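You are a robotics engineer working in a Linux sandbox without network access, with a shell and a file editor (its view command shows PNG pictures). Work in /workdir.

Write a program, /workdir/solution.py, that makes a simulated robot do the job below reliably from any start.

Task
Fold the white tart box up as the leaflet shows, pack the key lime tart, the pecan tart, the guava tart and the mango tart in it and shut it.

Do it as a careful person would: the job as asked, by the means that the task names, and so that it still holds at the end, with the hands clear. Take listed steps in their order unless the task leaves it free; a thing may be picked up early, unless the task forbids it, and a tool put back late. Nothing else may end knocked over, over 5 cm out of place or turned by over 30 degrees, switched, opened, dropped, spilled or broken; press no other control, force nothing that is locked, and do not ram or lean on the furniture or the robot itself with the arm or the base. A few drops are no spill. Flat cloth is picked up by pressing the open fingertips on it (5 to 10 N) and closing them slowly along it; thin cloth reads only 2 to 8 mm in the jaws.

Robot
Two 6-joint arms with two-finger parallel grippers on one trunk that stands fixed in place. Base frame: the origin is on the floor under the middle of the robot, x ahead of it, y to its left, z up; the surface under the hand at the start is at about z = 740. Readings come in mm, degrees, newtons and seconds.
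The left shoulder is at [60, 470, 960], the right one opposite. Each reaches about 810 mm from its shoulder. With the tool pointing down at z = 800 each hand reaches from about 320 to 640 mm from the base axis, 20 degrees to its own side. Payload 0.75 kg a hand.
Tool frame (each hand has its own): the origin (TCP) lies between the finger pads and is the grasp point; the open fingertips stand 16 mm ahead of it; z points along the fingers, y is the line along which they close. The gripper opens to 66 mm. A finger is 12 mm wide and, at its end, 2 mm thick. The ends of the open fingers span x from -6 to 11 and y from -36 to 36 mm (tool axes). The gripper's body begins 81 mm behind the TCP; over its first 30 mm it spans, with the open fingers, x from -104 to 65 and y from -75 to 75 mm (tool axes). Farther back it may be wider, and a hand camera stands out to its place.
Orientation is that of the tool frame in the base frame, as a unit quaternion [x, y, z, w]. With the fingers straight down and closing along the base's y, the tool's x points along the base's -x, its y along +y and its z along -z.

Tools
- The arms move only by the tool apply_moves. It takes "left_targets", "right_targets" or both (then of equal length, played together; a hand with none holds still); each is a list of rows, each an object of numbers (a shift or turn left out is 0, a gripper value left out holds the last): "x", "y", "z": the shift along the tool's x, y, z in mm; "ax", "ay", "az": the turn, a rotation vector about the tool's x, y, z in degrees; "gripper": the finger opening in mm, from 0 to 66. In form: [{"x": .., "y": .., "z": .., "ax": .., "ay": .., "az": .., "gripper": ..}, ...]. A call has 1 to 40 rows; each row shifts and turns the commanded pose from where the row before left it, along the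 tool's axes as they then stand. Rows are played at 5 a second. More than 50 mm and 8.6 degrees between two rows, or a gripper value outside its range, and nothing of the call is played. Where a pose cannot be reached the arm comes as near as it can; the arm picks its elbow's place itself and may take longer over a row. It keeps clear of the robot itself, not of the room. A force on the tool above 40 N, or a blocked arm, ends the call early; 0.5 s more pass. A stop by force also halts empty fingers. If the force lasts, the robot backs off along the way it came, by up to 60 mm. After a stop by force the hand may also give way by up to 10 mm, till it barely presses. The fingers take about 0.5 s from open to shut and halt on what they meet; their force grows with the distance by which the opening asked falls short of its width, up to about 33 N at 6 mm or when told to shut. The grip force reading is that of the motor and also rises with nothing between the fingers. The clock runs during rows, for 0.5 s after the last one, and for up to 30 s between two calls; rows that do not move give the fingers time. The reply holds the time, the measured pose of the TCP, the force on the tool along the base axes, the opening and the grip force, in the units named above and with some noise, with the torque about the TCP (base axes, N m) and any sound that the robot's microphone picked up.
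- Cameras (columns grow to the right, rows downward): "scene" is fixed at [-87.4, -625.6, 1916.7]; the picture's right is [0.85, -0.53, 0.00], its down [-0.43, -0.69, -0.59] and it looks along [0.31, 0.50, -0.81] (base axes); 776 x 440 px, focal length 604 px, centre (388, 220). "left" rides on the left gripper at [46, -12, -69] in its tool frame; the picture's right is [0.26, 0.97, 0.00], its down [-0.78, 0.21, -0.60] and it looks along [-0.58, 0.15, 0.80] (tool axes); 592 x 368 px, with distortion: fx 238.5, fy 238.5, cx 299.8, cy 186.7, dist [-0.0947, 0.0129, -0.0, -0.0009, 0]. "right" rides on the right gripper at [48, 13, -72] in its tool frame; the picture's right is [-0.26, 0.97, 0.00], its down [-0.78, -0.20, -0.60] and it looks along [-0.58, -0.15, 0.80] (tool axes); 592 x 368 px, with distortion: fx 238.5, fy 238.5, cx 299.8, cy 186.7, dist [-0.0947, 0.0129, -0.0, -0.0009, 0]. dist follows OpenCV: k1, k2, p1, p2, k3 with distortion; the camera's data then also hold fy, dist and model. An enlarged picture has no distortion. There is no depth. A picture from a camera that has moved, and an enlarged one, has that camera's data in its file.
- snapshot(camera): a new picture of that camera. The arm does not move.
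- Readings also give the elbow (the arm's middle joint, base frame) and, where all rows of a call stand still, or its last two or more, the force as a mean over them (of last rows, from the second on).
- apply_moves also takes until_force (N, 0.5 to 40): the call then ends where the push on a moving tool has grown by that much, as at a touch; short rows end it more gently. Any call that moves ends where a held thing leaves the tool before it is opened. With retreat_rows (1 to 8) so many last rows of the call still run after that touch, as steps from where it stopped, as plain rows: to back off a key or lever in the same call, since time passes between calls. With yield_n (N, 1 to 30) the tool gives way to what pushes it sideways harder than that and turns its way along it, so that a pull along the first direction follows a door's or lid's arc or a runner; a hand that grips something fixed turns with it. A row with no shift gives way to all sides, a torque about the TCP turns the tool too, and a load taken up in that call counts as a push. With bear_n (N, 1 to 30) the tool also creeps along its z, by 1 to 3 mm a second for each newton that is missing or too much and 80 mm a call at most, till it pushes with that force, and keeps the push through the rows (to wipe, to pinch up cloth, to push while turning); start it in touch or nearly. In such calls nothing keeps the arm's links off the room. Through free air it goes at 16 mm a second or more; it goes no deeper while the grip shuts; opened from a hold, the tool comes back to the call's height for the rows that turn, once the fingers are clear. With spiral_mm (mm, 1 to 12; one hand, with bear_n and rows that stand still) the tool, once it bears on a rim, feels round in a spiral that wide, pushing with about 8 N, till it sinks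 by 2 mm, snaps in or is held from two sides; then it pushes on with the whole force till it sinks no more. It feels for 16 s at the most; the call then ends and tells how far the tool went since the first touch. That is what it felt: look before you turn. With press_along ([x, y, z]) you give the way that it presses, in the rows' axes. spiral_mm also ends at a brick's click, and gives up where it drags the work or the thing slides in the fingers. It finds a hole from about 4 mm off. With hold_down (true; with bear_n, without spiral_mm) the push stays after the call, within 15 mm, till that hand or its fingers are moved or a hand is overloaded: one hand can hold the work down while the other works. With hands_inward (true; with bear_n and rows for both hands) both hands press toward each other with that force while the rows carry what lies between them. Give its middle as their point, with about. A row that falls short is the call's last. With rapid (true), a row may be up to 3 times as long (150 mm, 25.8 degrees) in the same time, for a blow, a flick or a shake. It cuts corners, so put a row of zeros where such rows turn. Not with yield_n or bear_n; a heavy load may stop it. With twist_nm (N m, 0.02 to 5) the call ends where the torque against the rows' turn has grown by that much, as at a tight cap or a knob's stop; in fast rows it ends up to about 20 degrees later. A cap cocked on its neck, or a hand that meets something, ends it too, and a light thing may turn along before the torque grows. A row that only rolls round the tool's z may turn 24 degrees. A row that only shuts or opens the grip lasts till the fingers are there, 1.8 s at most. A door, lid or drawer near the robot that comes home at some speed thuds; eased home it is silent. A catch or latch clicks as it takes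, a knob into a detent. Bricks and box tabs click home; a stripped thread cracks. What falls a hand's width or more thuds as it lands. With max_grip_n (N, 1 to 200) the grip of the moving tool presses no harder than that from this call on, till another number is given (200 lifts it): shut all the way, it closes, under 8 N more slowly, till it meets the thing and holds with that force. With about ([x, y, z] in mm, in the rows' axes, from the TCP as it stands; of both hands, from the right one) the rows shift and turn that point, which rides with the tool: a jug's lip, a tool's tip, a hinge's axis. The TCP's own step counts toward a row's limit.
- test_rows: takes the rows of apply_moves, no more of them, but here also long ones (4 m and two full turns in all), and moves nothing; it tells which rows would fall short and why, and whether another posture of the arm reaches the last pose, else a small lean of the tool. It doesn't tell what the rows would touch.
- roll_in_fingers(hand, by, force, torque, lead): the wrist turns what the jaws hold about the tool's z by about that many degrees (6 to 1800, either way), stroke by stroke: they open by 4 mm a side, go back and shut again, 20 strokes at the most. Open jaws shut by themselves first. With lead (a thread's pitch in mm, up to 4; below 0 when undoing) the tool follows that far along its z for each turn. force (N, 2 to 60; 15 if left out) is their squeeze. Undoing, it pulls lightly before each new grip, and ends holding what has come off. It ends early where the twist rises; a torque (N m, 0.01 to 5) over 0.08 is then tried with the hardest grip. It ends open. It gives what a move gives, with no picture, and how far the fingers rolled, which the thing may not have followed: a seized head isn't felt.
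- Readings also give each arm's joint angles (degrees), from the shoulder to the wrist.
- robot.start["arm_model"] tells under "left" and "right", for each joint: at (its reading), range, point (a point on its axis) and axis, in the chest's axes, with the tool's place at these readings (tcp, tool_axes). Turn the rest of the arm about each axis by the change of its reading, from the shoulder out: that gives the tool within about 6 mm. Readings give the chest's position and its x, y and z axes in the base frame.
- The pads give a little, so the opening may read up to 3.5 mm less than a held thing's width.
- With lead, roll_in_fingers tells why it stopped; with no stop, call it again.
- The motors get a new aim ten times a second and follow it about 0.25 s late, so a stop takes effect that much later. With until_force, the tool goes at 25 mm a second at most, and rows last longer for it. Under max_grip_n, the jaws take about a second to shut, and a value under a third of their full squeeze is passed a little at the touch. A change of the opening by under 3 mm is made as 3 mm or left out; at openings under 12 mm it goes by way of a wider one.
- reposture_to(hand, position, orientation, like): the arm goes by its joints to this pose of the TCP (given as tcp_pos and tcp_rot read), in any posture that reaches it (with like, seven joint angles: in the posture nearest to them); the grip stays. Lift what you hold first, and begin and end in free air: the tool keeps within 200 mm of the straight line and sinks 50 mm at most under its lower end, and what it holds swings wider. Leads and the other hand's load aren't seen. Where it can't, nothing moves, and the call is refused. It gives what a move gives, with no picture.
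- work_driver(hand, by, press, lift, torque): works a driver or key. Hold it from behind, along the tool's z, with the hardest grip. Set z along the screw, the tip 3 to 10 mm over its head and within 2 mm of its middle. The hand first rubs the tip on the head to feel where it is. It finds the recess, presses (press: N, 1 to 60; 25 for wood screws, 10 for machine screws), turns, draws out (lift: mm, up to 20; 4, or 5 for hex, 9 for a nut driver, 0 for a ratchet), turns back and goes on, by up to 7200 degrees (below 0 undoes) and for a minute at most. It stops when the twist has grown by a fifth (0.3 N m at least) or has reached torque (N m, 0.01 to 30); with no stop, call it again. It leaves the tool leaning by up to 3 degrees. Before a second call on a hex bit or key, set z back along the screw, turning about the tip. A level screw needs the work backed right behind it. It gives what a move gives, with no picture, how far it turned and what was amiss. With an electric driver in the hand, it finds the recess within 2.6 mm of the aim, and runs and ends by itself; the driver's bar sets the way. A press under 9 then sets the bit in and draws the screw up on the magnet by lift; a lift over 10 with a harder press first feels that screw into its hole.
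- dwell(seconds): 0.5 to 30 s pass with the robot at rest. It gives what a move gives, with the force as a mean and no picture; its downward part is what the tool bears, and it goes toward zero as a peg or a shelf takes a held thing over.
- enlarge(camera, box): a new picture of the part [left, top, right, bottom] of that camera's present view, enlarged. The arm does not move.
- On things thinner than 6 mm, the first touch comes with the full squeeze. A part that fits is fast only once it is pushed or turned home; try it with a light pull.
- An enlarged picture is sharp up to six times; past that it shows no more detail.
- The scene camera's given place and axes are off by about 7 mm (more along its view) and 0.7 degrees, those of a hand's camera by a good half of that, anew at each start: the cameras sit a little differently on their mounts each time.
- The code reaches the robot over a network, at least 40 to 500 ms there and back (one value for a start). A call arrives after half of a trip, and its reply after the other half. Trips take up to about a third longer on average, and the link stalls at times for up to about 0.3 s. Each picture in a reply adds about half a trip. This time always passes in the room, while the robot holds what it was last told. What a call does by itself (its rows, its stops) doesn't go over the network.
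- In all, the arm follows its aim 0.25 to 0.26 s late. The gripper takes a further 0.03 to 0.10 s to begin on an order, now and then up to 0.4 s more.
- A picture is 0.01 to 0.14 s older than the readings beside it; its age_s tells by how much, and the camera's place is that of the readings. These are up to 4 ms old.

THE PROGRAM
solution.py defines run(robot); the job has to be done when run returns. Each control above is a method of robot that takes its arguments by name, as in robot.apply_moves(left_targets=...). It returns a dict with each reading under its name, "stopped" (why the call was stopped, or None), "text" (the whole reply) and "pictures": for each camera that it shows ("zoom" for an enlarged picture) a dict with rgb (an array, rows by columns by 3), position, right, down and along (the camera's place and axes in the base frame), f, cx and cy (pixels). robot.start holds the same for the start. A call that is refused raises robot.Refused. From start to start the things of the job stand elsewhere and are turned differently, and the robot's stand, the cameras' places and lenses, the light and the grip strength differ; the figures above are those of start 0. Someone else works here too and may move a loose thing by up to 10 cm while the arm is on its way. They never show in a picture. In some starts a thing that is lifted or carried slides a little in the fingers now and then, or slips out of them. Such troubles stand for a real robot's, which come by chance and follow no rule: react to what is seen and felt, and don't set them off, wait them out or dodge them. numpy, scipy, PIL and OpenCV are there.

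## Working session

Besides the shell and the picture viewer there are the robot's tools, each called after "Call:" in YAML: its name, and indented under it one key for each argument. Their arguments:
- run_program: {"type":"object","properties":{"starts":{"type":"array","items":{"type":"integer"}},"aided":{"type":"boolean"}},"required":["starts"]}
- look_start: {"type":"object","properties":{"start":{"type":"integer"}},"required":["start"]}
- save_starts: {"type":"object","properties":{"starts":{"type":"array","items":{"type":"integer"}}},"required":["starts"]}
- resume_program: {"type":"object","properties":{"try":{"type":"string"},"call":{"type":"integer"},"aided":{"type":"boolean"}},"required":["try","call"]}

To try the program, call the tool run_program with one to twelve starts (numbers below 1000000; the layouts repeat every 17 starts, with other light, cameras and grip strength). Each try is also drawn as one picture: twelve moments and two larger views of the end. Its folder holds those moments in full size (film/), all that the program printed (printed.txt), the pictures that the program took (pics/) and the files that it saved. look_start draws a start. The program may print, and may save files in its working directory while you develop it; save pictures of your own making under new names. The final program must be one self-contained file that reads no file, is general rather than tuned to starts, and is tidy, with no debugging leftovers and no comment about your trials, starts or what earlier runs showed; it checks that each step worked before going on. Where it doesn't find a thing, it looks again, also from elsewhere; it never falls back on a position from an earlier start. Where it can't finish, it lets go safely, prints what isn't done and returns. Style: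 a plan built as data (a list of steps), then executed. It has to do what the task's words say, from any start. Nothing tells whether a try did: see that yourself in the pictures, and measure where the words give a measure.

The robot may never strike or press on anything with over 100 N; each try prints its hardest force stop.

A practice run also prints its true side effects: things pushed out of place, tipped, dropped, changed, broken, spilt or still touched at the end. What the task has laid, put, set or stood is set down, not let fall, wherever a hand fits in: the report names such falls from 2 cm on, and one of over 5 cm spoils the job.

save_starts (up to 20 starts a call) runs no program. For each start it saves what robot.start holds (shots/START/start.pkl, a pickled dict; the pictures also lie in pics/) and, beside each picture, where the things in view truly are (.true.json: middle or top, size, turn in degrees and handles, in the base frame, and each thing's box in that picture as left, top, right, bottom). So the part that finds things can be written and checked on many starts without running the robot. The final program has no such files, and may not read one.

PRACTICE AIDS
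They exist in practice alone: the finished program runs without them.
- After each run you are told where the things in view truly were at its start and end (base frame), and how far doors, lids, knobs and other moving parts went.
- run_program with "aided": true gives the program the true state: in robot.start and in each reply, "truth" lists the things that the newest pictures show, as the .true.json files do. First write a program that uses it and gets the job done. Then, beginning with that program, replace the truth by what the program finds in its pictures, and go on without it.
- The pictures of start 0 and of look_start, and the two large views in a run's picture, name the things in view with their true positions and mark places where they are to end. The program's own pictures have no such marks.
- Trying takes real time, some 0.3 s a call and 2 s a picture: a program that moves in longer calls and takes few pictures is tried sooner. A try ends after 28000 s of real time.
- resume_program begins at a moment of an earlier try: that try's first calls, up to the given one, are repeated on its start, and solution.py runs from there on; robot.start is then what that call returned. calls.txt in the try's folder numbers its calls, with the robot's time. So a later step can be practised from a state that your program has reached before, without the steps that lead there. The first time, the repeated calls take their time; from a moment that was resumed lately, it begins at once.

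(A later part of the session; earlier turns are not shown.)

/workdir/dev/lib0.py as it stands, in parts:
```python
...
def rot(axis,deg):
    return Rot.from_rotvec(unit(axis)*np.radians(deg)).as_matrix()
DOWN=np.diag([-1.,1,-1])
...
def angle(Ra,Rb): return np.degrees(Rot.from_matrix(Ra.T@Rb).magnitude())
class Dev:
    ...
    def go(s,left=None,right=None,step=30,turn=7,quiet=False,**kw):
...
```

View /tmp/a.png

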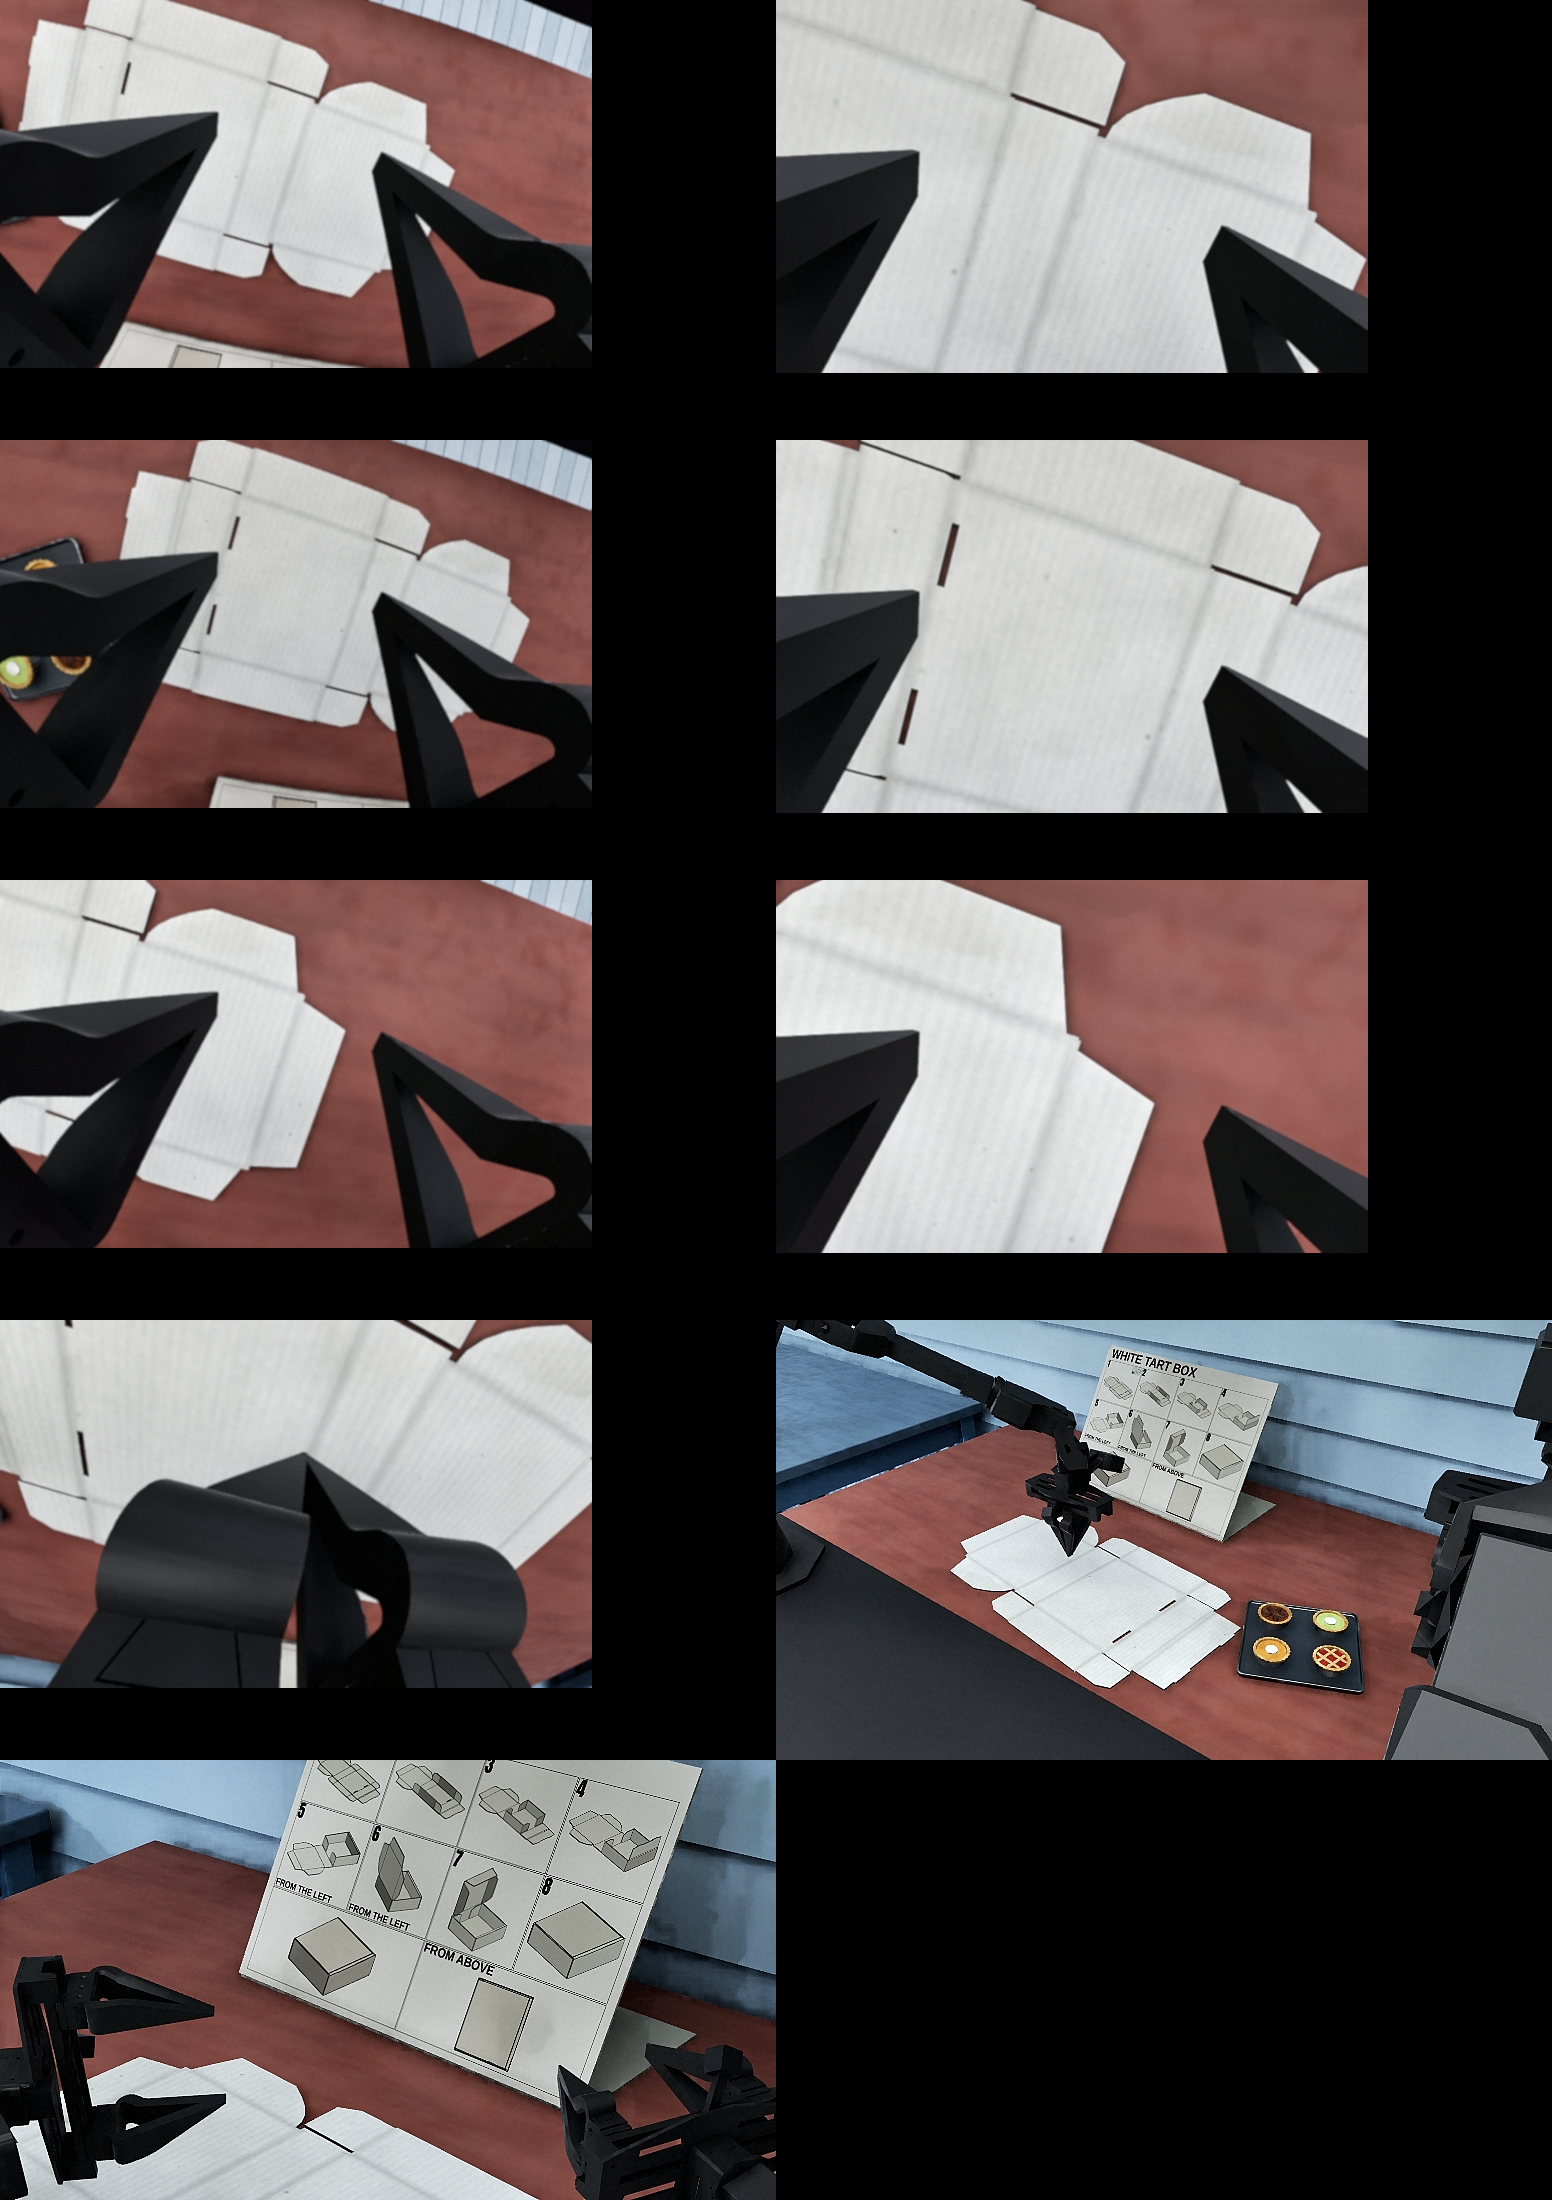

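```bash
cd /workdir; cat >> dev/lib0.py <<'E'

UP_A,UP_B,FORE,HAND=300.,60.,300.,199.8
LIM=np.array([[-175,175],[-104,70],[2,178],[-175,175],[-105,126],[-175,175]],float)
MIR=np.diag([1.,-1,1])
def rx(a): c,s=np.cos(a),np.sin(a); return np.array([[1,0,0],[0,c,-s],[0,s,c]])
def ry(a): c,s=np.cos(a),np.sin(a); return np.array([[c,0,s],[0,1,0],[-s,0,c]])
def rz(a): c,s=np.cos(a),np.sin(a); return np.array([[c,-s,0],[s,c,0],[0,0,1]])
TOOL0=np.array([[0,0,1.],[0,1,0],[-1,0,0]])   # tool axes with all joints straight (right arm)
SH=np.array([60.,-470,960])
def fk(h,q,full=False):
    a=np.radians(q)
    R1=rz(a[0]); R2=R1@ry(a[1]); e=SH+R2@[UP_B,0,UP_A]
    R3=R2@ry(a[2]-np.pi/2); w=e+R3@[FORE,0,0]
    R4=R3@rx(a[3]); R5=R4@ry(a[4]); R6=R5@rx(a[5])
    p=w+R6@[HAND,0,0]; R=R6@TOOL0
    ax=np.array([[0,0,1.],R1[:,1],R1[:,1],R3[:,0],R4[:,1],R5[:,0]]); pts=np.array([SH,SH,e,w,w,w])
    if h=='left': p,R,ax,pts=MIR@p,MIR@R@MIR,-ax@MIR,pts@MIR
    return (p,R,ax,pts) if full else (p,R)
def ik(h,p,R,near=None):
    p=np.asarray(p,float)
    if h=='left': p,R=MIR@p,MIR@R@MIR
    R6=R@TOOL0.T; w=p-R6[:,0]*HAND-SH
    q1=np.arctan2(w[1],w[0]); r=np.hypot(w[0],w[1]); d=np.hypot(r,w[2]); U=np.hypot(UP_A,UP_B)
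    if d>U+FORE-0.5: return None
    al=np.arccos((U*U+d*d-FORE*FORE)/(2*U*d)); be=np.arccos((FORE*FORE+d*d-U*U)/(2*FORE*d)); el=np.arctan2(w[2],r)
    q2=np.pi/2-(el+al)-np.arctan2(UP_B,UP_A); down=be-el; q3=down+np.pi/2-q2
    M=(rz(q1)@ry(down)).T@R6
    q5=np.arccos(np.clip(M[0,0],-1,1)); q4=np.arctan2(M[1,0],-M[2,0]); q6=np.arctan2(M[0,1],M[0,2])
    A=np.degrees([q1,q2,q3,q4,q5,q6])
    if near is None: return A
    B=A+[0,0,0,180,-2*A[4],180]
    S=[near+(X-near+180)%360-180 for X in (A,B)]
    return min(S,key=lambda X:np.abs(X-near).sum())
def jac(h,q):
    p,R,ax,pts=fk(h,q,True)
    return np.vstack([np.cross(ax,p-pts).T,ax.T])
def qread(r,h): return np.array(r[h+'_joint angles'],float)[[0,1,3,4,5,6]]
E
python3 - <<'E'
import sys; sys.path.insert(0,'dev')
from lib0 import *
np.set_printoptions(precision=2)
for i in (0,3,7,14):
    s=pickle.load(open(f'shots/{i}/start.pkl','rb'))
    for h in ('left','right'):
        m=s['arm_model'][h]; q=np.array(m['at'])[[0,1,3,4,5,6]]
        p,R=fk(h,q); print(p-np.array(m['tcp'])-[0,0,960], angle(R,np.array(m['tool_axes']).T), ik(h,p,R)-q)
E
cat dev/lib0.py > solution.py; cat >> solution.py <<'E'
def run(robot):
    d=Dev(robot)
    rng=np.random.default_rng(1); log=[]
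    def rec(tag):
        log.append((tag,dict(d.cmd),{k:v for k,v in d.last.items() if k not in('pictures','truth')}))
    for k in range(14):
        P={}
        for h,sg in (('left',1),('right',-1)):
            while True:
                p=np.array([rng.uniform(300,480),sg*rng.uniform(140,300),rng.uniform(830,900)])
                R=rot(rng.normal(size=3)*[1,1,0],rng.uniform(0,30))@rot([0,0,1],rng.uniform(-60,60))@DOWN
                q=ik(h,p,R)
                if q is not None and np.all(q>LIM[:,0]+15) and np.all(q<LIM[:,1]-15) and q[4]>25 and abs(p[1]-200*R[1,2])>160: break
            P[h]=q
        d.go(**{h:[fk(h,P[h])] for h in P},quiet=True); rec('big')
        d.last=robot.dwell(seconds=1); rec('dwell')
        for j in range(5):
            amp=[3,1,2,0.5,3][j]
            for h in P: P[h]=P[h]+rng.uniform(-amp,amp,6)
            d.go(**{h:[fk(h,P[h])] for h in P},quiet=True,step=5); rec('small')
        if k%5==0:
            for j in range(4):
                d.last=robot.dwell(seconds=4); rec('long')
    pickle.dump(log,open('log.pkl','wb'))
E
```

```text
[ 0.09 -0.24 -0.32] 0.0589787375644546 [-0.  0. -0.  0.  0. -0.]
[ 0.36  0.09 -0.02] 0.07146738590748157 [ 0. -0. -0.  0.  0. -0.]
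[ 0.16 -0.25 -0.42] 0.05481667310941973 [ 0.  0. -0.  0.  0.  0.]
[ 0.34  0.24 -0.03] 0.0639219623713669 [ 0. -0.  0. -0.  0.  0.]
[ 0.19 -0.39 -0.18] 0.06130086337041892 [ 0. -0.  0. -0. -0.  0.]
[ 0.23  0.33 -0.21] 0.07210994289026984 [ 0. -0.  0.  0.  0.  0.]
[ 0.3  -0.25  0.  ] 0.06630868384365525 [ 0. -0.  0.  0.  0.  0.]
[ 0.09  0.35 -0.29] 0.06784478175746789 [ 0. -0.  0.  0. -0.  0.]
```

Call:
run_program:
  starts: [13,6]

```text
start 13: the program ran to its end; ended at 251 s after 110 calls; force stops 0; side effects: none; picture: runs/005_start13/film.png
truly, at the start (base frame, mm): white tart box middle [410.0, 72.0, 741.0], turned -7.0 degrees; key lime tart middle [544.0, -239.0, 754.0], turned 113.0 degrees; white tart box inside top [410.0, 74.0, 743.0], turned -7.0 degrees; pecan tart middle [511.0, -164.0, 754.0], turned 138.0 degrees; guava tart middle [469.0, -272.0, 754.0], turned 163.0 degrees; mango tart middle [436.0, -196.0, 754.0], turned -172.0 degrees; small baking tin middle [490.0, -218.0, 744.0], turned 113.0 degrees; white tart box left side middle [292.0, 87.0, 741.0], turned to 0.0 degrees (shut 90.0, open 0.0); white tart box left front ear middle [279.0, -20.0, 741.0], turned to -0.0 degrees (shut 90.0, open 0.0); white tart box left back ear middle [306.0, 194.0, 741.0], turned to 0.0 degrees (shut 90.0, open 0.0); white tart box inner wall middle [389.0, -94.0, 741.0], turned to -0.0 degrees (shut 90.0, open 0.0); white tart box front wall middle [396.0, -35.0, 741.0], turned to -0.0 degrees (shut 90.0, open 0.0); white tart box wall top middle [392.0, -65.0, 741.0], turned to -0.0 degrees (shut 90.0, open 0.0); white tart box back wall middle [423.0, 180.0, 741.0], turned to -0.0 degrees (shut 90.0, open 0.0);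 white tart box left lid wing middle [330.0, 299.0, 741.0], turned to 0.0 degrees (shut 90.0, open 0.0); white tart box right front ear middle [513.0, -49.0, 741.0], turned to -0.0 degrees (shut 90.0, open 0.0)
truly, at the end (base frame, mm): white tart box middle [410.0, 72.0, 741.0], turned -7.0 degrees; key lime tart middle [544.0, -239.0, 754.0], turned 113.0 degrees; white tart box inside top [410.0, 74.0, 743.0], turned -7.0 degrees; pecan tart middle [511.0, -164.0, 754.0], turned 138.0 degrees; guava tart middle [469.0, -272.0, 754.0], turned 163.0 degrees; mango tart middle [436.0, -196.0, 754.0], turned -172.0 degrees; white tart box left back ear middle [306.0, 194.0, 741.0], turned to 0.0 degrees (shut 90.0, open 0.0); white tart box left lid wing middle [330.0, 299.0, 741.0], turned to 0.0 degrees (shut 90.0, open 0.0); white tart box left side middle [292.0, 87.0, 741.0], turned to 0.0 degrees (shut 90.0, open 0.0); white tart box back wall middle [423.0, 180.0, 741.0], turned to -0.0 degrees (shut 90.0, open 0.0); small baking tin middle [490.0, -218.0, 744.0], turned 113.0 degrees; white tart box lid middle [436.0, 282.0, 741.0], turned to 0.0 degrees (shut 90.0, open 0.0); white tart box inner wall middle [389.0, -94.0, 741.0], turned to -0.0 degrees (shut 90.0, open 0.0); white tart box right front ear middle [513.0, -49.0, 741.0], turned to -0.0 degrees (shut 90.0, open 0.0); white tart box wall top middle [392.0, -65.0, 741.0], turned to -0.0 degrees (shut 90.0, open 0.0); white tart box lid flap middle [448.0, 379.0, 741.0], turned to 0.0 degrees (shut 90.0, open 0.0)
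truly, parts that move: white tart box left side turns from 90 (shut) to 0 (open) degrees: 0 at the start, 0 to 0 on the way, 0 at the end; white tart box left front ear turns from 90 (shut) to 0 (open) degrees: -0 at the start, -0 to -0 on the way, -0 at the end; white tart box left back ear turns from 90 (shut) to 0 (open) degrees: 0 at the start, 0 to 0 on the way, 0 at the end; white tart box inner wall turns from 90 (shut) to 0 (open) degrees: -0 at the start, -0 to -0 on the way, -0 at the end; white tart box front wall turns from 90 (shut) to 0 (open) degrees: -0 at the start, -0 to -0 on the way, -0 at the end; white tart box wall top turns from 90 (shut) to 0 (open) degrees: -0 at the start, -0 to -0 on the way, -0 at the end; white tart box back wall turns from 90 (shut) to 0 (open) degrees: -0 at the start, -0 to -0 on the way, -0 at the end; white tart box left lid wing turns from 90 (shut) to 0 (open) degrees: 0 at the start, 0 to 0 on the way, 0 at the end

start 6: the program ran to its end; ended at 256 s after 110 calls; force stops 0; side effects: none; picture: runs/005_start6/film.png
truly, at the start (base frame, mm): white tart box middle [417.0, 76.0, 741.0], turned 1.0 degrees; key lime tart middle [526.0, -199.0, 754.0], turned 166.0 degrees; white tart box inside top [417.0, 78.0, 743.0], turned 1.0 degrees; pecan tart middle [446.0, -179.0, 754.0], turned -169.0 degrees; guava tart middle [506.0, -278.0, 754.0], turned -144.0 degrees; mango tart middle [427.0, -259.0, 754.0], turned -119.0 degrees; white tart box left side middle [299.0, 74.0, 741.0], turned to 0.0 degrees (shut 90.0, open 0.0); white tart box left front ear middle [301.0, -34.0, 741.0], turned to -0.0 degrees (shut 90.0, open 0.0); white tart box front wall middle [419.0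, -32.0, 741.0], turned to -0.0 degrees (shut 90.0, open 0.0); white tart box left back ear middle [297.0, 181.0, 741.0], turned to 0.0 degrees (shut 90.0, open 0.0); white tart box back wall middle [415.0, 185.0, 741.0], turned to -0.0 degrees (shut 90.0, open 0.0); white tart box wall top middle [420.0, -62.0, 741.0], turned to -0.0 degrees (shut 90.0, open 0.0); white tart box inner wall middle [421.0, -91.0, 741.0], turned to -0.0 degrees (shut 90.0, open 0.0); white tart box right side middle [535.0, 79.0, 741.0], turned to 0.0 degrees (shut 90.0, open 0.0); small baking tin middle [476.0, -229.0, 744.0], turned 166.0 degrees; white tart box right front ear middle [537.0, -29.0, 741.0], turned to -0.0 degrees (shut 90.0, open 0.0)
truly, at the end (base frame, mm): white tart box middle [417.0, 76.0, 741.0], turned 1.0 degrees; key lime tart middle [526.0, -199.0, 754.0], turned 166.0 degrees; white tart box inside top [417.0, 78.0, 743.0], turned 1.0 degrees; pecan tart middle [446.0, -179.0, 754.0], turned -169.0 degrees; guava tart middle [506.0, -278.0, 754.0], turned -144.0 degrees; mango tart middle [427.0, -259.0, 754.0], turned -119.0 degrees; white tart box left back ear middle [297.0, 181.0, 741.0], turned to 0.0 degrees (shut 90.0, open 0.0); white tart box left lid wing middle [305.0, 288.0, 741.0], turned to 0.0 degrees (shut 90.0, open 0.0); white tart box back wall middle [415.0, 185.0, 741.0], turned to -0.0 degrees (shut 90.0, open 0.0); white tart box left side middle [299.0, 74.0, 741.0], turned to 0.0 degrees (shut 90.0, open 0.0); small baking tin middle [476.0, -229.0, 744.0], turned 166.0 degrees; white tart box lid middle [412.0, 288.0, 741.0], turned to 0.0 degrees (shut 90.0, open 0.0); white tart box inner wall middle [421.0, -91.0, 741.0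], turned to -0.0 degrees (shut 90.0, open 0.0); white tart box wall top middle [420.0, -62.0, 741.0], turned to -0.0 degrees (shut 90.0, open 0.0); white tart box lid flap middle [410.0, 386.0, 741.0], turned to 0.0 degrees (shut 90.0, open 0.0); white tart box right front ear middle [537.0, -29.0, 741.0], turned to -0.0 degrees (shut 90.0, open 0.0)
truly, parts that move: white tart box left side turns from 90 (shut) to 0 (open) degrees: 0 at the start, 0 to 0 on the way, 0 at the end; white tart box left front ear turns from 90 (shut) to 0 (open) degrees: -0 at the start, -0 to -0 on the way, -0 at the end; white tart box front wall turns from 90 (shut) to 0 (open) degrees: -0 at the start, -0 to -0 on the way, -0 at the end; white tart box left back ear turns from 90 (shut) to 0 (open) degrees: 0 at the start, 0 to 0 on the way, 0 at the end; white tart box back wall turns from 90 (shut) to 0 (open) degrees: -0 at the start, -0 to -0 on the way, -0 at the end; white tart box wall top turns from 90 (shut) to 0 (open) degrees: -0 at the start, -0 to -0 on the way, -0 at the end; white tart box inner wall turns from 90 (shut) to 0 (open) degrees: -0 at the start, -0 to -0 on the way, -0 at the end; white tart box right side turns from 90 (shut) to 0 (open) degrees: 0 at the start, 0 to 0 on the way, 0 at the end
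```

```bash
cd /workdir; python3 -c "import matplotlib" ; cat > dev/plot.py <<'E'
import numpy as np, cv2
COL=[(200,0,0),(0,0,220),(0,150,0),(0,140,200),(180,0,180),(0,0,0)]
def panel(series,w=260,h=200,title='',lines=False):
    im=np.full((h,w,3),255,np.uint8)
    X=np.concatenate([np.ravel(s[0]) for s in series]);Y=np.concatenate([np.ravel(s[1]) for s in series])
    x0,x1,y0,y1=X.min(),X.max()+1e-9,Y.min(),Y.max()+1e-9
    f=lambda x,y:(int(8+(x-x0)/(x1-x0)*(w-16)),int(h-16-(y-y0)/(y1-y0)*(h-36)))
    if y0<0<y1: cv2.line(im,f(x0,0),f(x1,0),(200,200,200))
    if x0<0<x1: cv2.line(im,f(0,y0),f(0,y1),(200,200,200))
    for k,(x,y) in enumerate(series):
        pts=[f(a,b) for a,b in zip(x,y)]
        for p in pts: cv2.circle(im,p,2,COL[k%6],-1)
        if lines: cv2.polylines(im,[np.array(pts)],False,COL[k%6])
    cv2.putText(im,f'{title} y[{y0:.2f},{y1:.2f}]',(2,12),0,0.42,(0,0,0)); cv2.putText(im,f'x[{x0:.2f},{x1:.2f}]',(2,h-3),0,0.42,(0,0,0))
    cv2.rectangle(im,(0,0),(w-1,h-1),(0,0,0)); return im
def save(rows,fn): cv2.imwrite(fn,np.vstack([np.hstack(r) for r in rows]))
E
python3 - <<'E'
import sys; sys.path.insert(0,'dev')
from lib0 import *
from plot import *
rows=[]
for st in (13,6):
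  log=pickle.load(open(f'runs/005_start{st}/log.pkl','rb'))
  for h in ('left','right'):
    qc=[];qm=[];tag=[];tau=[]
    for t,c,r in log:
        m=qread(r,h); qm.append(m); qc.append(ik(h,*c[h],near=m)); tag.append(t)
        W=np.r_[np.array(r[h+'_force'])/1000,r[h+'_moment']]; tau.append(jac(h,m).T@W)
    qc,qm,tag,tau=map(np.array,(qc,qm,tag,tau))
    dq=np.diff(qm,axis=0,prepend=qm[:1]); e=qc-qm
    rows.append([panel([(np.clip(dq[tag==t,j],-3,3),e[tag==t,j]) for t in ('small','big','dwell','long')],title=f'{st}{h[0]} j{j}') for j in range(6)])
    if st==13: rows.append([panel([(tau[tag==t,j],e[tag==t,j]) for t in ('small','big','dwell','long')],title=f'tau {h[0]} j{j}') for j in range(6)])
save(rows,'/tmp/a.png')
E
```

```text
Traceback (most recent call last):
  File "<string>", line 1, in <module>
    import matplotlib
ModuleNotFoundError: No module named 'matplotlib'
```

View /tmp/a.png

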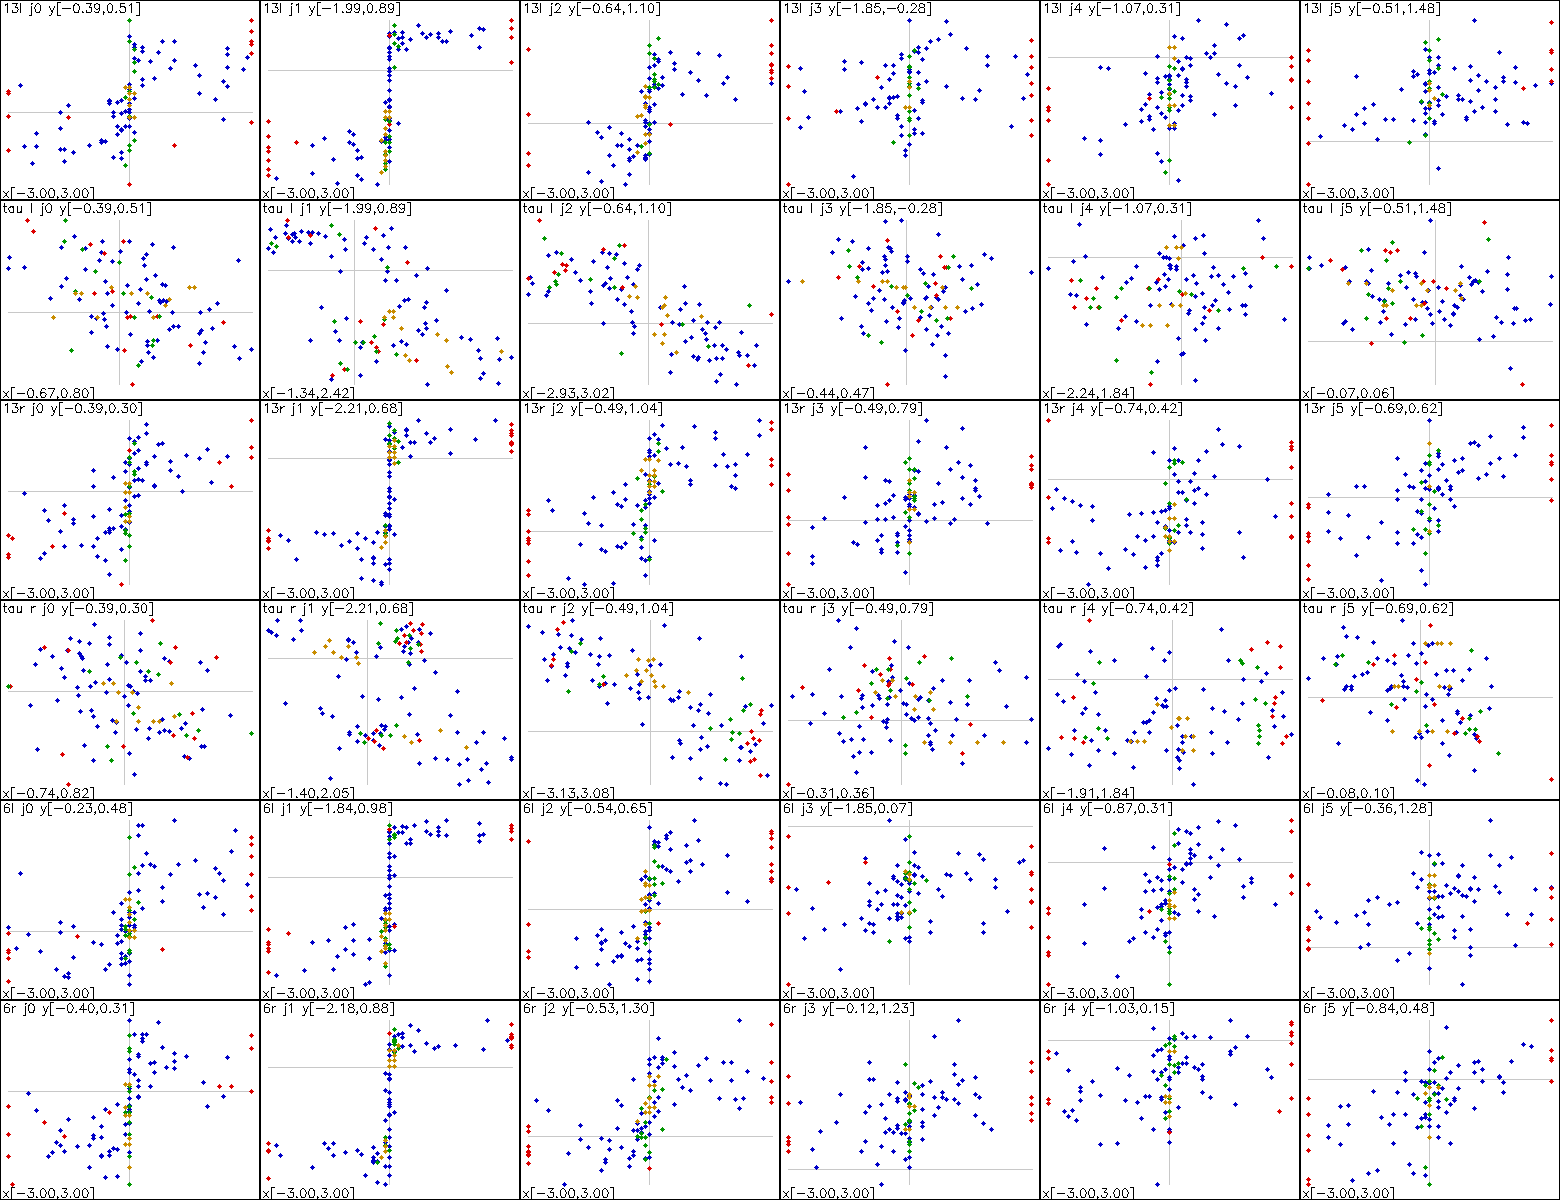

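```bash
cd /workdir; cat > dev/fitj.py <<'E'
import sys; sys.path.insert(0,'dev')
from lib0 import *
from plot import *
from scipy.optimize import least_squares
np.set_printoptions(precision=2)
rows=[]
for st in (13,6):
  log=pickle.load(open(f'runs/005_start{st}/log.pkl','rb'))
  s=pickle.load(open(f'shots/{st}/start.pkl','rb'))
  for h in ('left','right'):
    p0=np.array(s[h+'_tcp_pos']); R0=Rot.from_quat(s[h+'_tcp_rot']).as_matrix()
    qm=np.array([qread(r,h) for t,c,r in log]); tag=np.array([t for t,c,r in log])
    dq=np.diff(qm,axis=0,prepend=qm[:1])
    def E(x):
        D=Rot.from_rotvec(np.radians(x[3:6])).as_matrix()
        return np.array([ik(h,p0+x[:3]+D@(c[h][0]-p0),D@c[h][1],near=m)-m for (t,c,r),m in zip(log,qm)])
    mv=(np.abs(dq)>0.25)&(tag!='long')[:,None]&(tag!='dwell')[:,None]
    def res(x):
        return ((E(x)-x[6:12]-x[12:18]*np.sign(dq))[mv])
    o=least_squares(res,np.zeros(18)); x=o.x
    print(st,h,'p0',p0,'off',x[:6],'R0 vs down',np.degrees(Rot.from_matrix(DOWN@R0.T).as_rotvec()),'\n bias',x[6:12],'fric',x[12:],'rms',np.std(o.fun))
    e=E(x)
    rows.append([panel([(np.clip(dq[tag==t,j],-3,3),e[tag==t,j]) for t in ('small','big','dwell','long')],title=f'{st}{h[0]} j{j}') for j in range(6)])
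    if st==13: rows.append([panel([(qm[mv[:,j]&(np.sign(dq[:,j])==sg),j],e[mv[:,j]&(np.sign(dq[:,j])==sg),j]) for sg in (1,-1)],title=f'vs q {h[0]} j{j}') for j in range(6)])
save(rows,'/tmp/a.png')
E
python3 dev/fitj.py
```

```text
13 left p0 [ 281.7   68.3 1044.7] off [-1.55 -0.65  9.12 -0.99 -0.38 -0.11] R0 vs down [-0.69 -0.34  0.11] 
 bias [ 0.27 -1.25 -0.11 -0.2  -0.06  0.21] fric [0.16 1.04 0.39 0.11 0.19 0.12] rms 0.22304659110153816
13 right p0 [ 407.3 -311.6 1000.6] off [-3.94 11.8   9.46  0.57 -1.09  2.18] R0 vs down [ 0.34 -0.46 -0.23] 
 bias [ 1.88 -1.56 -0.31 -0.08  0.23 -0.11] fric [0.15 0.97 0.4  0.16 0.12 0.22] rms 0.1807688281147223
6 left p0 [347.5  69.1 982.5] off [ 7.98  5.71  9.67 -0.96 -0.63  1.24] R0 vs down [-0.69 -0.34  0.11] 
 bias [-1.1  -1.22 -0.01 -0.24 -0.18  0.12] fric [0.16 1.03 0.31 0.12 0.2  0.12] rms 0.19856107149493377
6 right p0 [ 462.5 -373.6 1017.1] off [-0.37  7.12  9.3   0.19 -1.14  1.23] R0 vs down [ 0.11 -0.57 -0.11] 
 bias [ 0.95 -1.42 -0.21 -0.1   0.09 -0.11] fric [0.18 1.09 0.4  0.12 0.12 0.2 ] rms 0.17792825927076467
```

View /tmp/a.png

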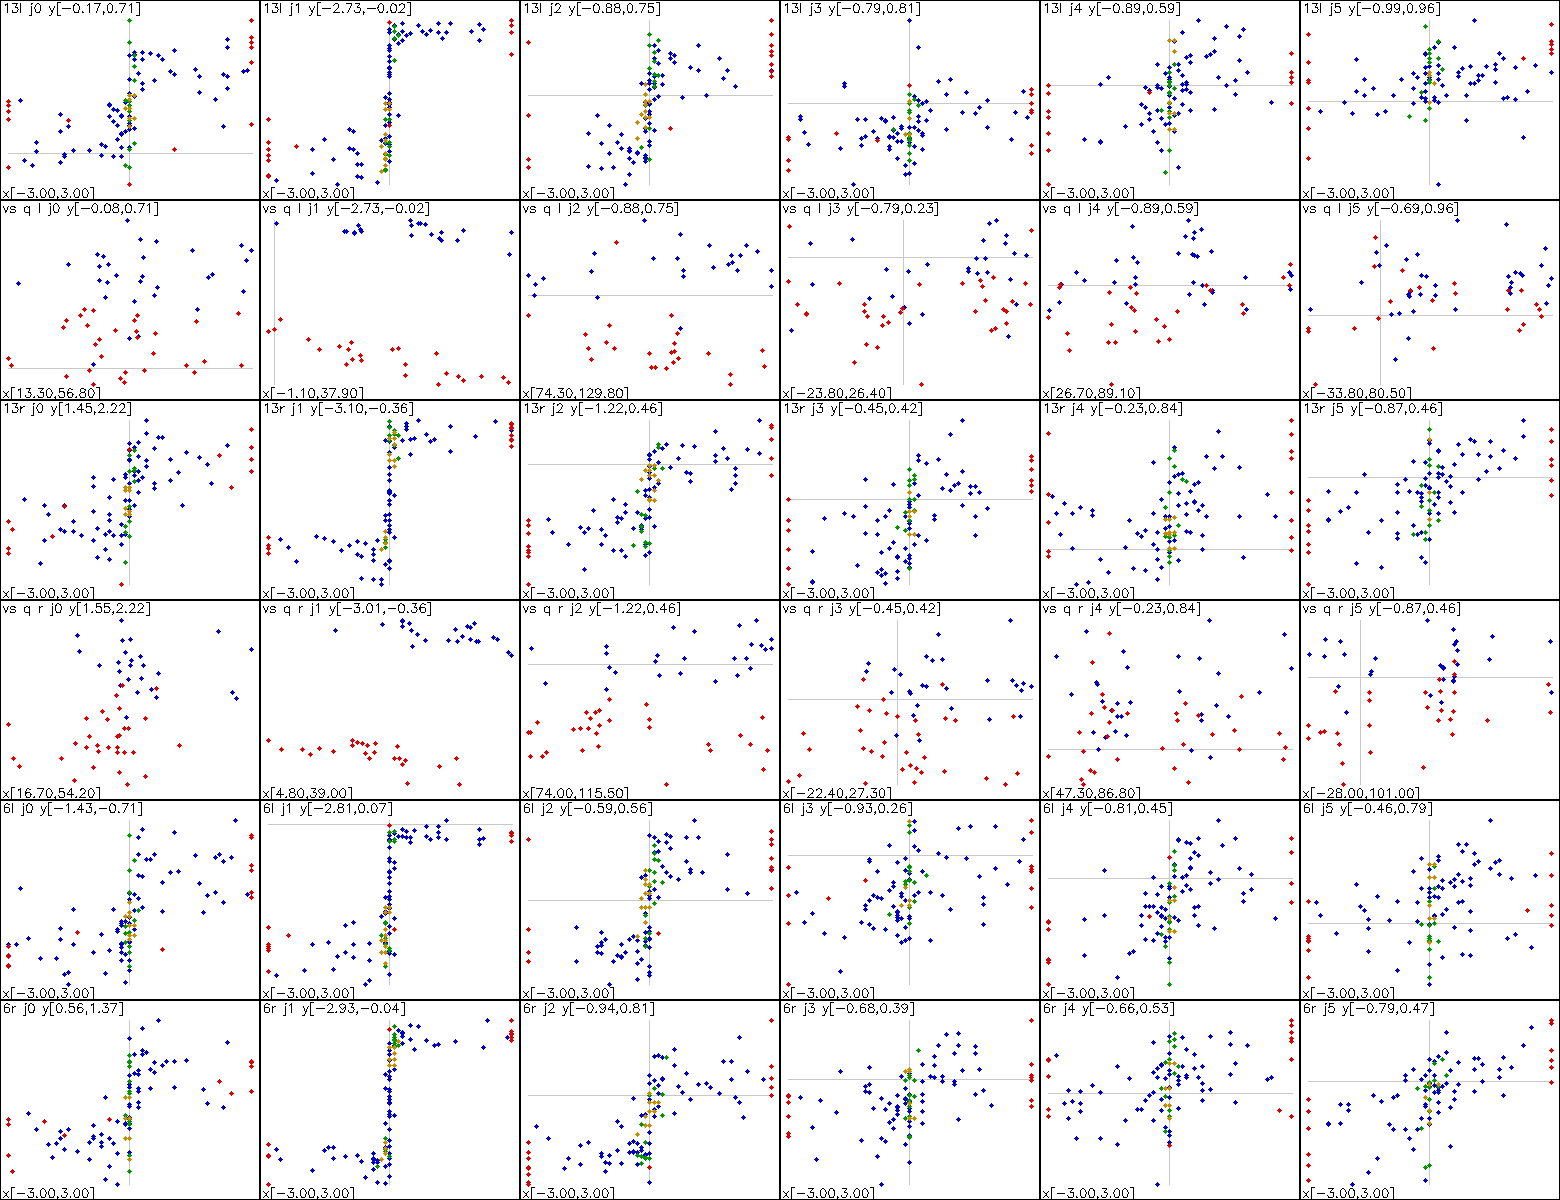

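```bash
cd /workdir; cat > dev/fitj2.py <<'E'
import sys; sys.path.insert(0,'dev')
from lib0 import *
from scipy.optimize import least_squares
np.set_printoptions(precision=2)
def feats(h,q):
    p,R,ax,pts=fk(h,q,True)
    masses=[(0.8,(pts[1]+pts[2])/2),(0.9,(pts[2]+pts[3])/2),(1.0,pts[3]+R[:,2]*80)]
    g=np.zeros(6)
    for j in range(6):
        for k,(m,c) in enumerate(masses):
            if j<=[1,3,5][k]: g[j]+=ax[j]@np.cross(c-pts[j],[0,0,-m*9.81])/1000
    return g
D=[]
for st in (13,6):
  log=pickle.load(open(f'runs/005_start{st}/log.pkl','rb'))
  s=pickle.load(open(f'shots/{st}/start.pkl','rb'))
  for h in ('left','right'):
    p0=np.array(s[h+'_tcp_pos']); R0=Rot.from_quat(s[h+'_tcp_rot']).as_matrix()
    qm=np.array([qread(r,h) for t,c,r in log]); tag=np.array([t for t,c,r in log])
    dq=np.diff(qm,axis=0,prepend=qm[:1]); G=np.array([feats(h,q) for q in qm])
    Dm=DOWN@R0.T
    def E(x): return np.array([ik(h,p0+x[:3]+Dm@(c[h][0]-p0),Dm@c[h][1],near=m)-m for (t,c,r),m in zip(log,qm)])
    mv=(np.abs(dq)>0.25)&(tag!='long')[:,None]&(tag!='dwell')[:,None]
    def mod(x): 
        f=np.tile(x[9:15],(len(G),1)); f[:,1]+=x[15]*(G[:,1]-G[:,1].mean())
        return x[3:9]*G+f*np.sign(dq)
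    def res(x): return np.r_[(E(x)-mod(x))[mv],0.05*x[3:9]]
    o=least_squares(res,np.zeros(16)); x=o.x
    q0=qread(s,h)
    print(st,h,'off',x[:3],'sag',x[3:9],'fric',x[9:16],'G',G.mean(0),'\n   rms',[round(float(np.std((E(x)-mod(x))[mv[:,j],j])),2) for j in range(6)],'start e',ik(h,p0+x[:3],DOWN,near=q0)-q0, 'G0',feats(h,q0))
E
python3 dev/fitj2.py
```

```text
13 left off [1.64 0.94 6.69] sag [ 0.   -0.14 -0.07  1.26 -0.63  0.  ] fric [0.16 1.05 0.4  0.17 0.16 0.14 0.08] G [ 0.    7.06  3.57 -0.05  0.02 -0.  ] 
   rms [0.13, 0.11, 0.26, 0.26, 0.22, 0.3] start e [-0.23 -0.6  -0.37 -0.1   0.16 -0.13] G0 [ 0.    7.92  4.24 -0.   -0.01  0.  ]
13 right off [ 1.52 -0.13  3.87] sag [-0.   -0.12 -0.05 -0.43 -0.26 -0.  ] fric [0.16 1.03 0.37 0.11 0.11 0.22 0.06] G [ 0.    7.61  3.65 -0.06 -0.05  0.  ] 
   rms [0.1, 0.15, 0.23, 0.18, 0.24, 0.2] start e [-0.09 -0.37 -0.32  0.1  -0.    0.11] G0 [ 0.    6.2   4.19  0.   -0.01  0.  ]
6 left off [0.86 0.52 6.87] sag [-0.   -0.13 -0.02  1.19 -0.48 -0.  ] fric [0.15 1.05 0.31 0.18 0.16 0.12 0.09] G [ 0.    7.04  3.57 -0.05  0.02 -0.  ] 
   rms [0.11, 0.09, 0.17, 0.27, 0.2, 0.26] start e [-0.16 -0.77 -0.14  0.    0.11 -0.06] G0 [ 0.    8.69  4.25  0.   -0.01 -0.  ]
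6 right off [1.13 0.28 4.51] sag [-0.   -0.11 -0.06 -0.98 -0.08 -0.  ] fric [0.18 1.15 0.39 0.06 0.12 0.21 0.05] G [ 0.    7.6   3.65 -0.05 -0.05 -0.  ] 
   rms [0.09, 0.12, 0.23, 0.19, 0.21, 0.22] start e [ 0.07 -0.36 -0.38  0.    0.14  0.17] G0 [ 0.    6.9   4.24  0.   -0.01  0.  ]
```

```bash
cd /workdir; cat runs/004_start13/pics/002_zoom.json; echo; cat runs/004_start13/pics/011_zoom.json; echo; cat > dev/rect.py <<'E'
import sys,json; sys.path.insert(0,'dev')
from lib0 import *
import cv2
def load(fn):
    c=json.load(open(fn[:-4]+'.json')); c['rgb']=cv2.imread(fn)[:,:,::-1].copy(); return c
def proj(c,P):
    d=np.asarray(P,float)-c['position']; z=d@np.array(c['along']); x=d@np.array(c['right'])/z; y=d@np.array(c['down'])/z
    if 'dist' in c:
        k1,k2,p1,p2,k3=c['dist']; r=x*x+y*y; k=1+k1*r+k2*r*r+k3*r**3
        x,y=x*k+2*p1*x*y+p2*(r+2*x*x),y*k+p1*(r+2*y*y)+2*p2*x*y
    return np.stack([c['cx']+c['f']*x,c['cy']+c.get('fy',c['f'])*y],-1)
if __name__=='__main__':
    S=3; R=rz(np.radians(-7.3)); o=np.array([410,73.5,743])
    v,u=np.mgrid[170:-170:-1/S,-230:360:1/S]
    P=np.stack([v,u,0*u],-1)@R.T+o
    out=np.zeros(u.shape+(3,),np.uint8)
    for n in (2,3,4,5):
        c=load(f'runs/004_start13/pics/00{n}_zoom.png'); uv=(proj(c,P)-0.5).astype(np.float32)
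        im=cv2.remap(c['rgb'],uv[...,0],uv[...,1],cv2.INTER_CUBIC); h,w=c['rgb'].shape[:2]
        ok=(uv[...,0]>2)&(uv[...,0]<w-3)&(uv[...,1]>2)&(uv[...,1]<h-3); out[ok]=im[ok]
    np.save('/tmp/rect.npy',out)
    for y in range(-200,360,50):
        X=int((y+230)*S); cv2.line(out,(X,0),(X,20),(255,255,0)); cv2.putText(out,str(y),(X+2,32),0,0.5,(255,255,0))
    for x in range(-150,170,50):
        Y=int((170-x)*S); cv2.line(out,(0,Y),(20,Y),(255,255,0)); cv2.putText(out,str(x),(22,Y+5),0,0.5,(255,255,0))
    cv2.imwrite('/tmp/a.png',out[:,:,::-1])
E
python3 dev/rect.py
```

```text
{"position": [-179.3, -437.9, 1337.9], "right": [0.5788, -0.8154, 0.0], "down": [-0.4268, -0.303, -0.8521], "along": [0.6948, 0.4932, -0.5234], "f": 2532.9, "cx": 924.4, "cy": 146.7, "age_s": 0.079}
{"position": [386.4, 188.0, 1021.2], "right": [-0.2345, 0.9672, 0.0976], "down": [0.9542, 0.2099, 0.2131], "along": [0.1857, 0.1432, -0.9722], "f": 435.3, "cx": 294.6, "cy": 290.2, "age_s": 0.101}
```

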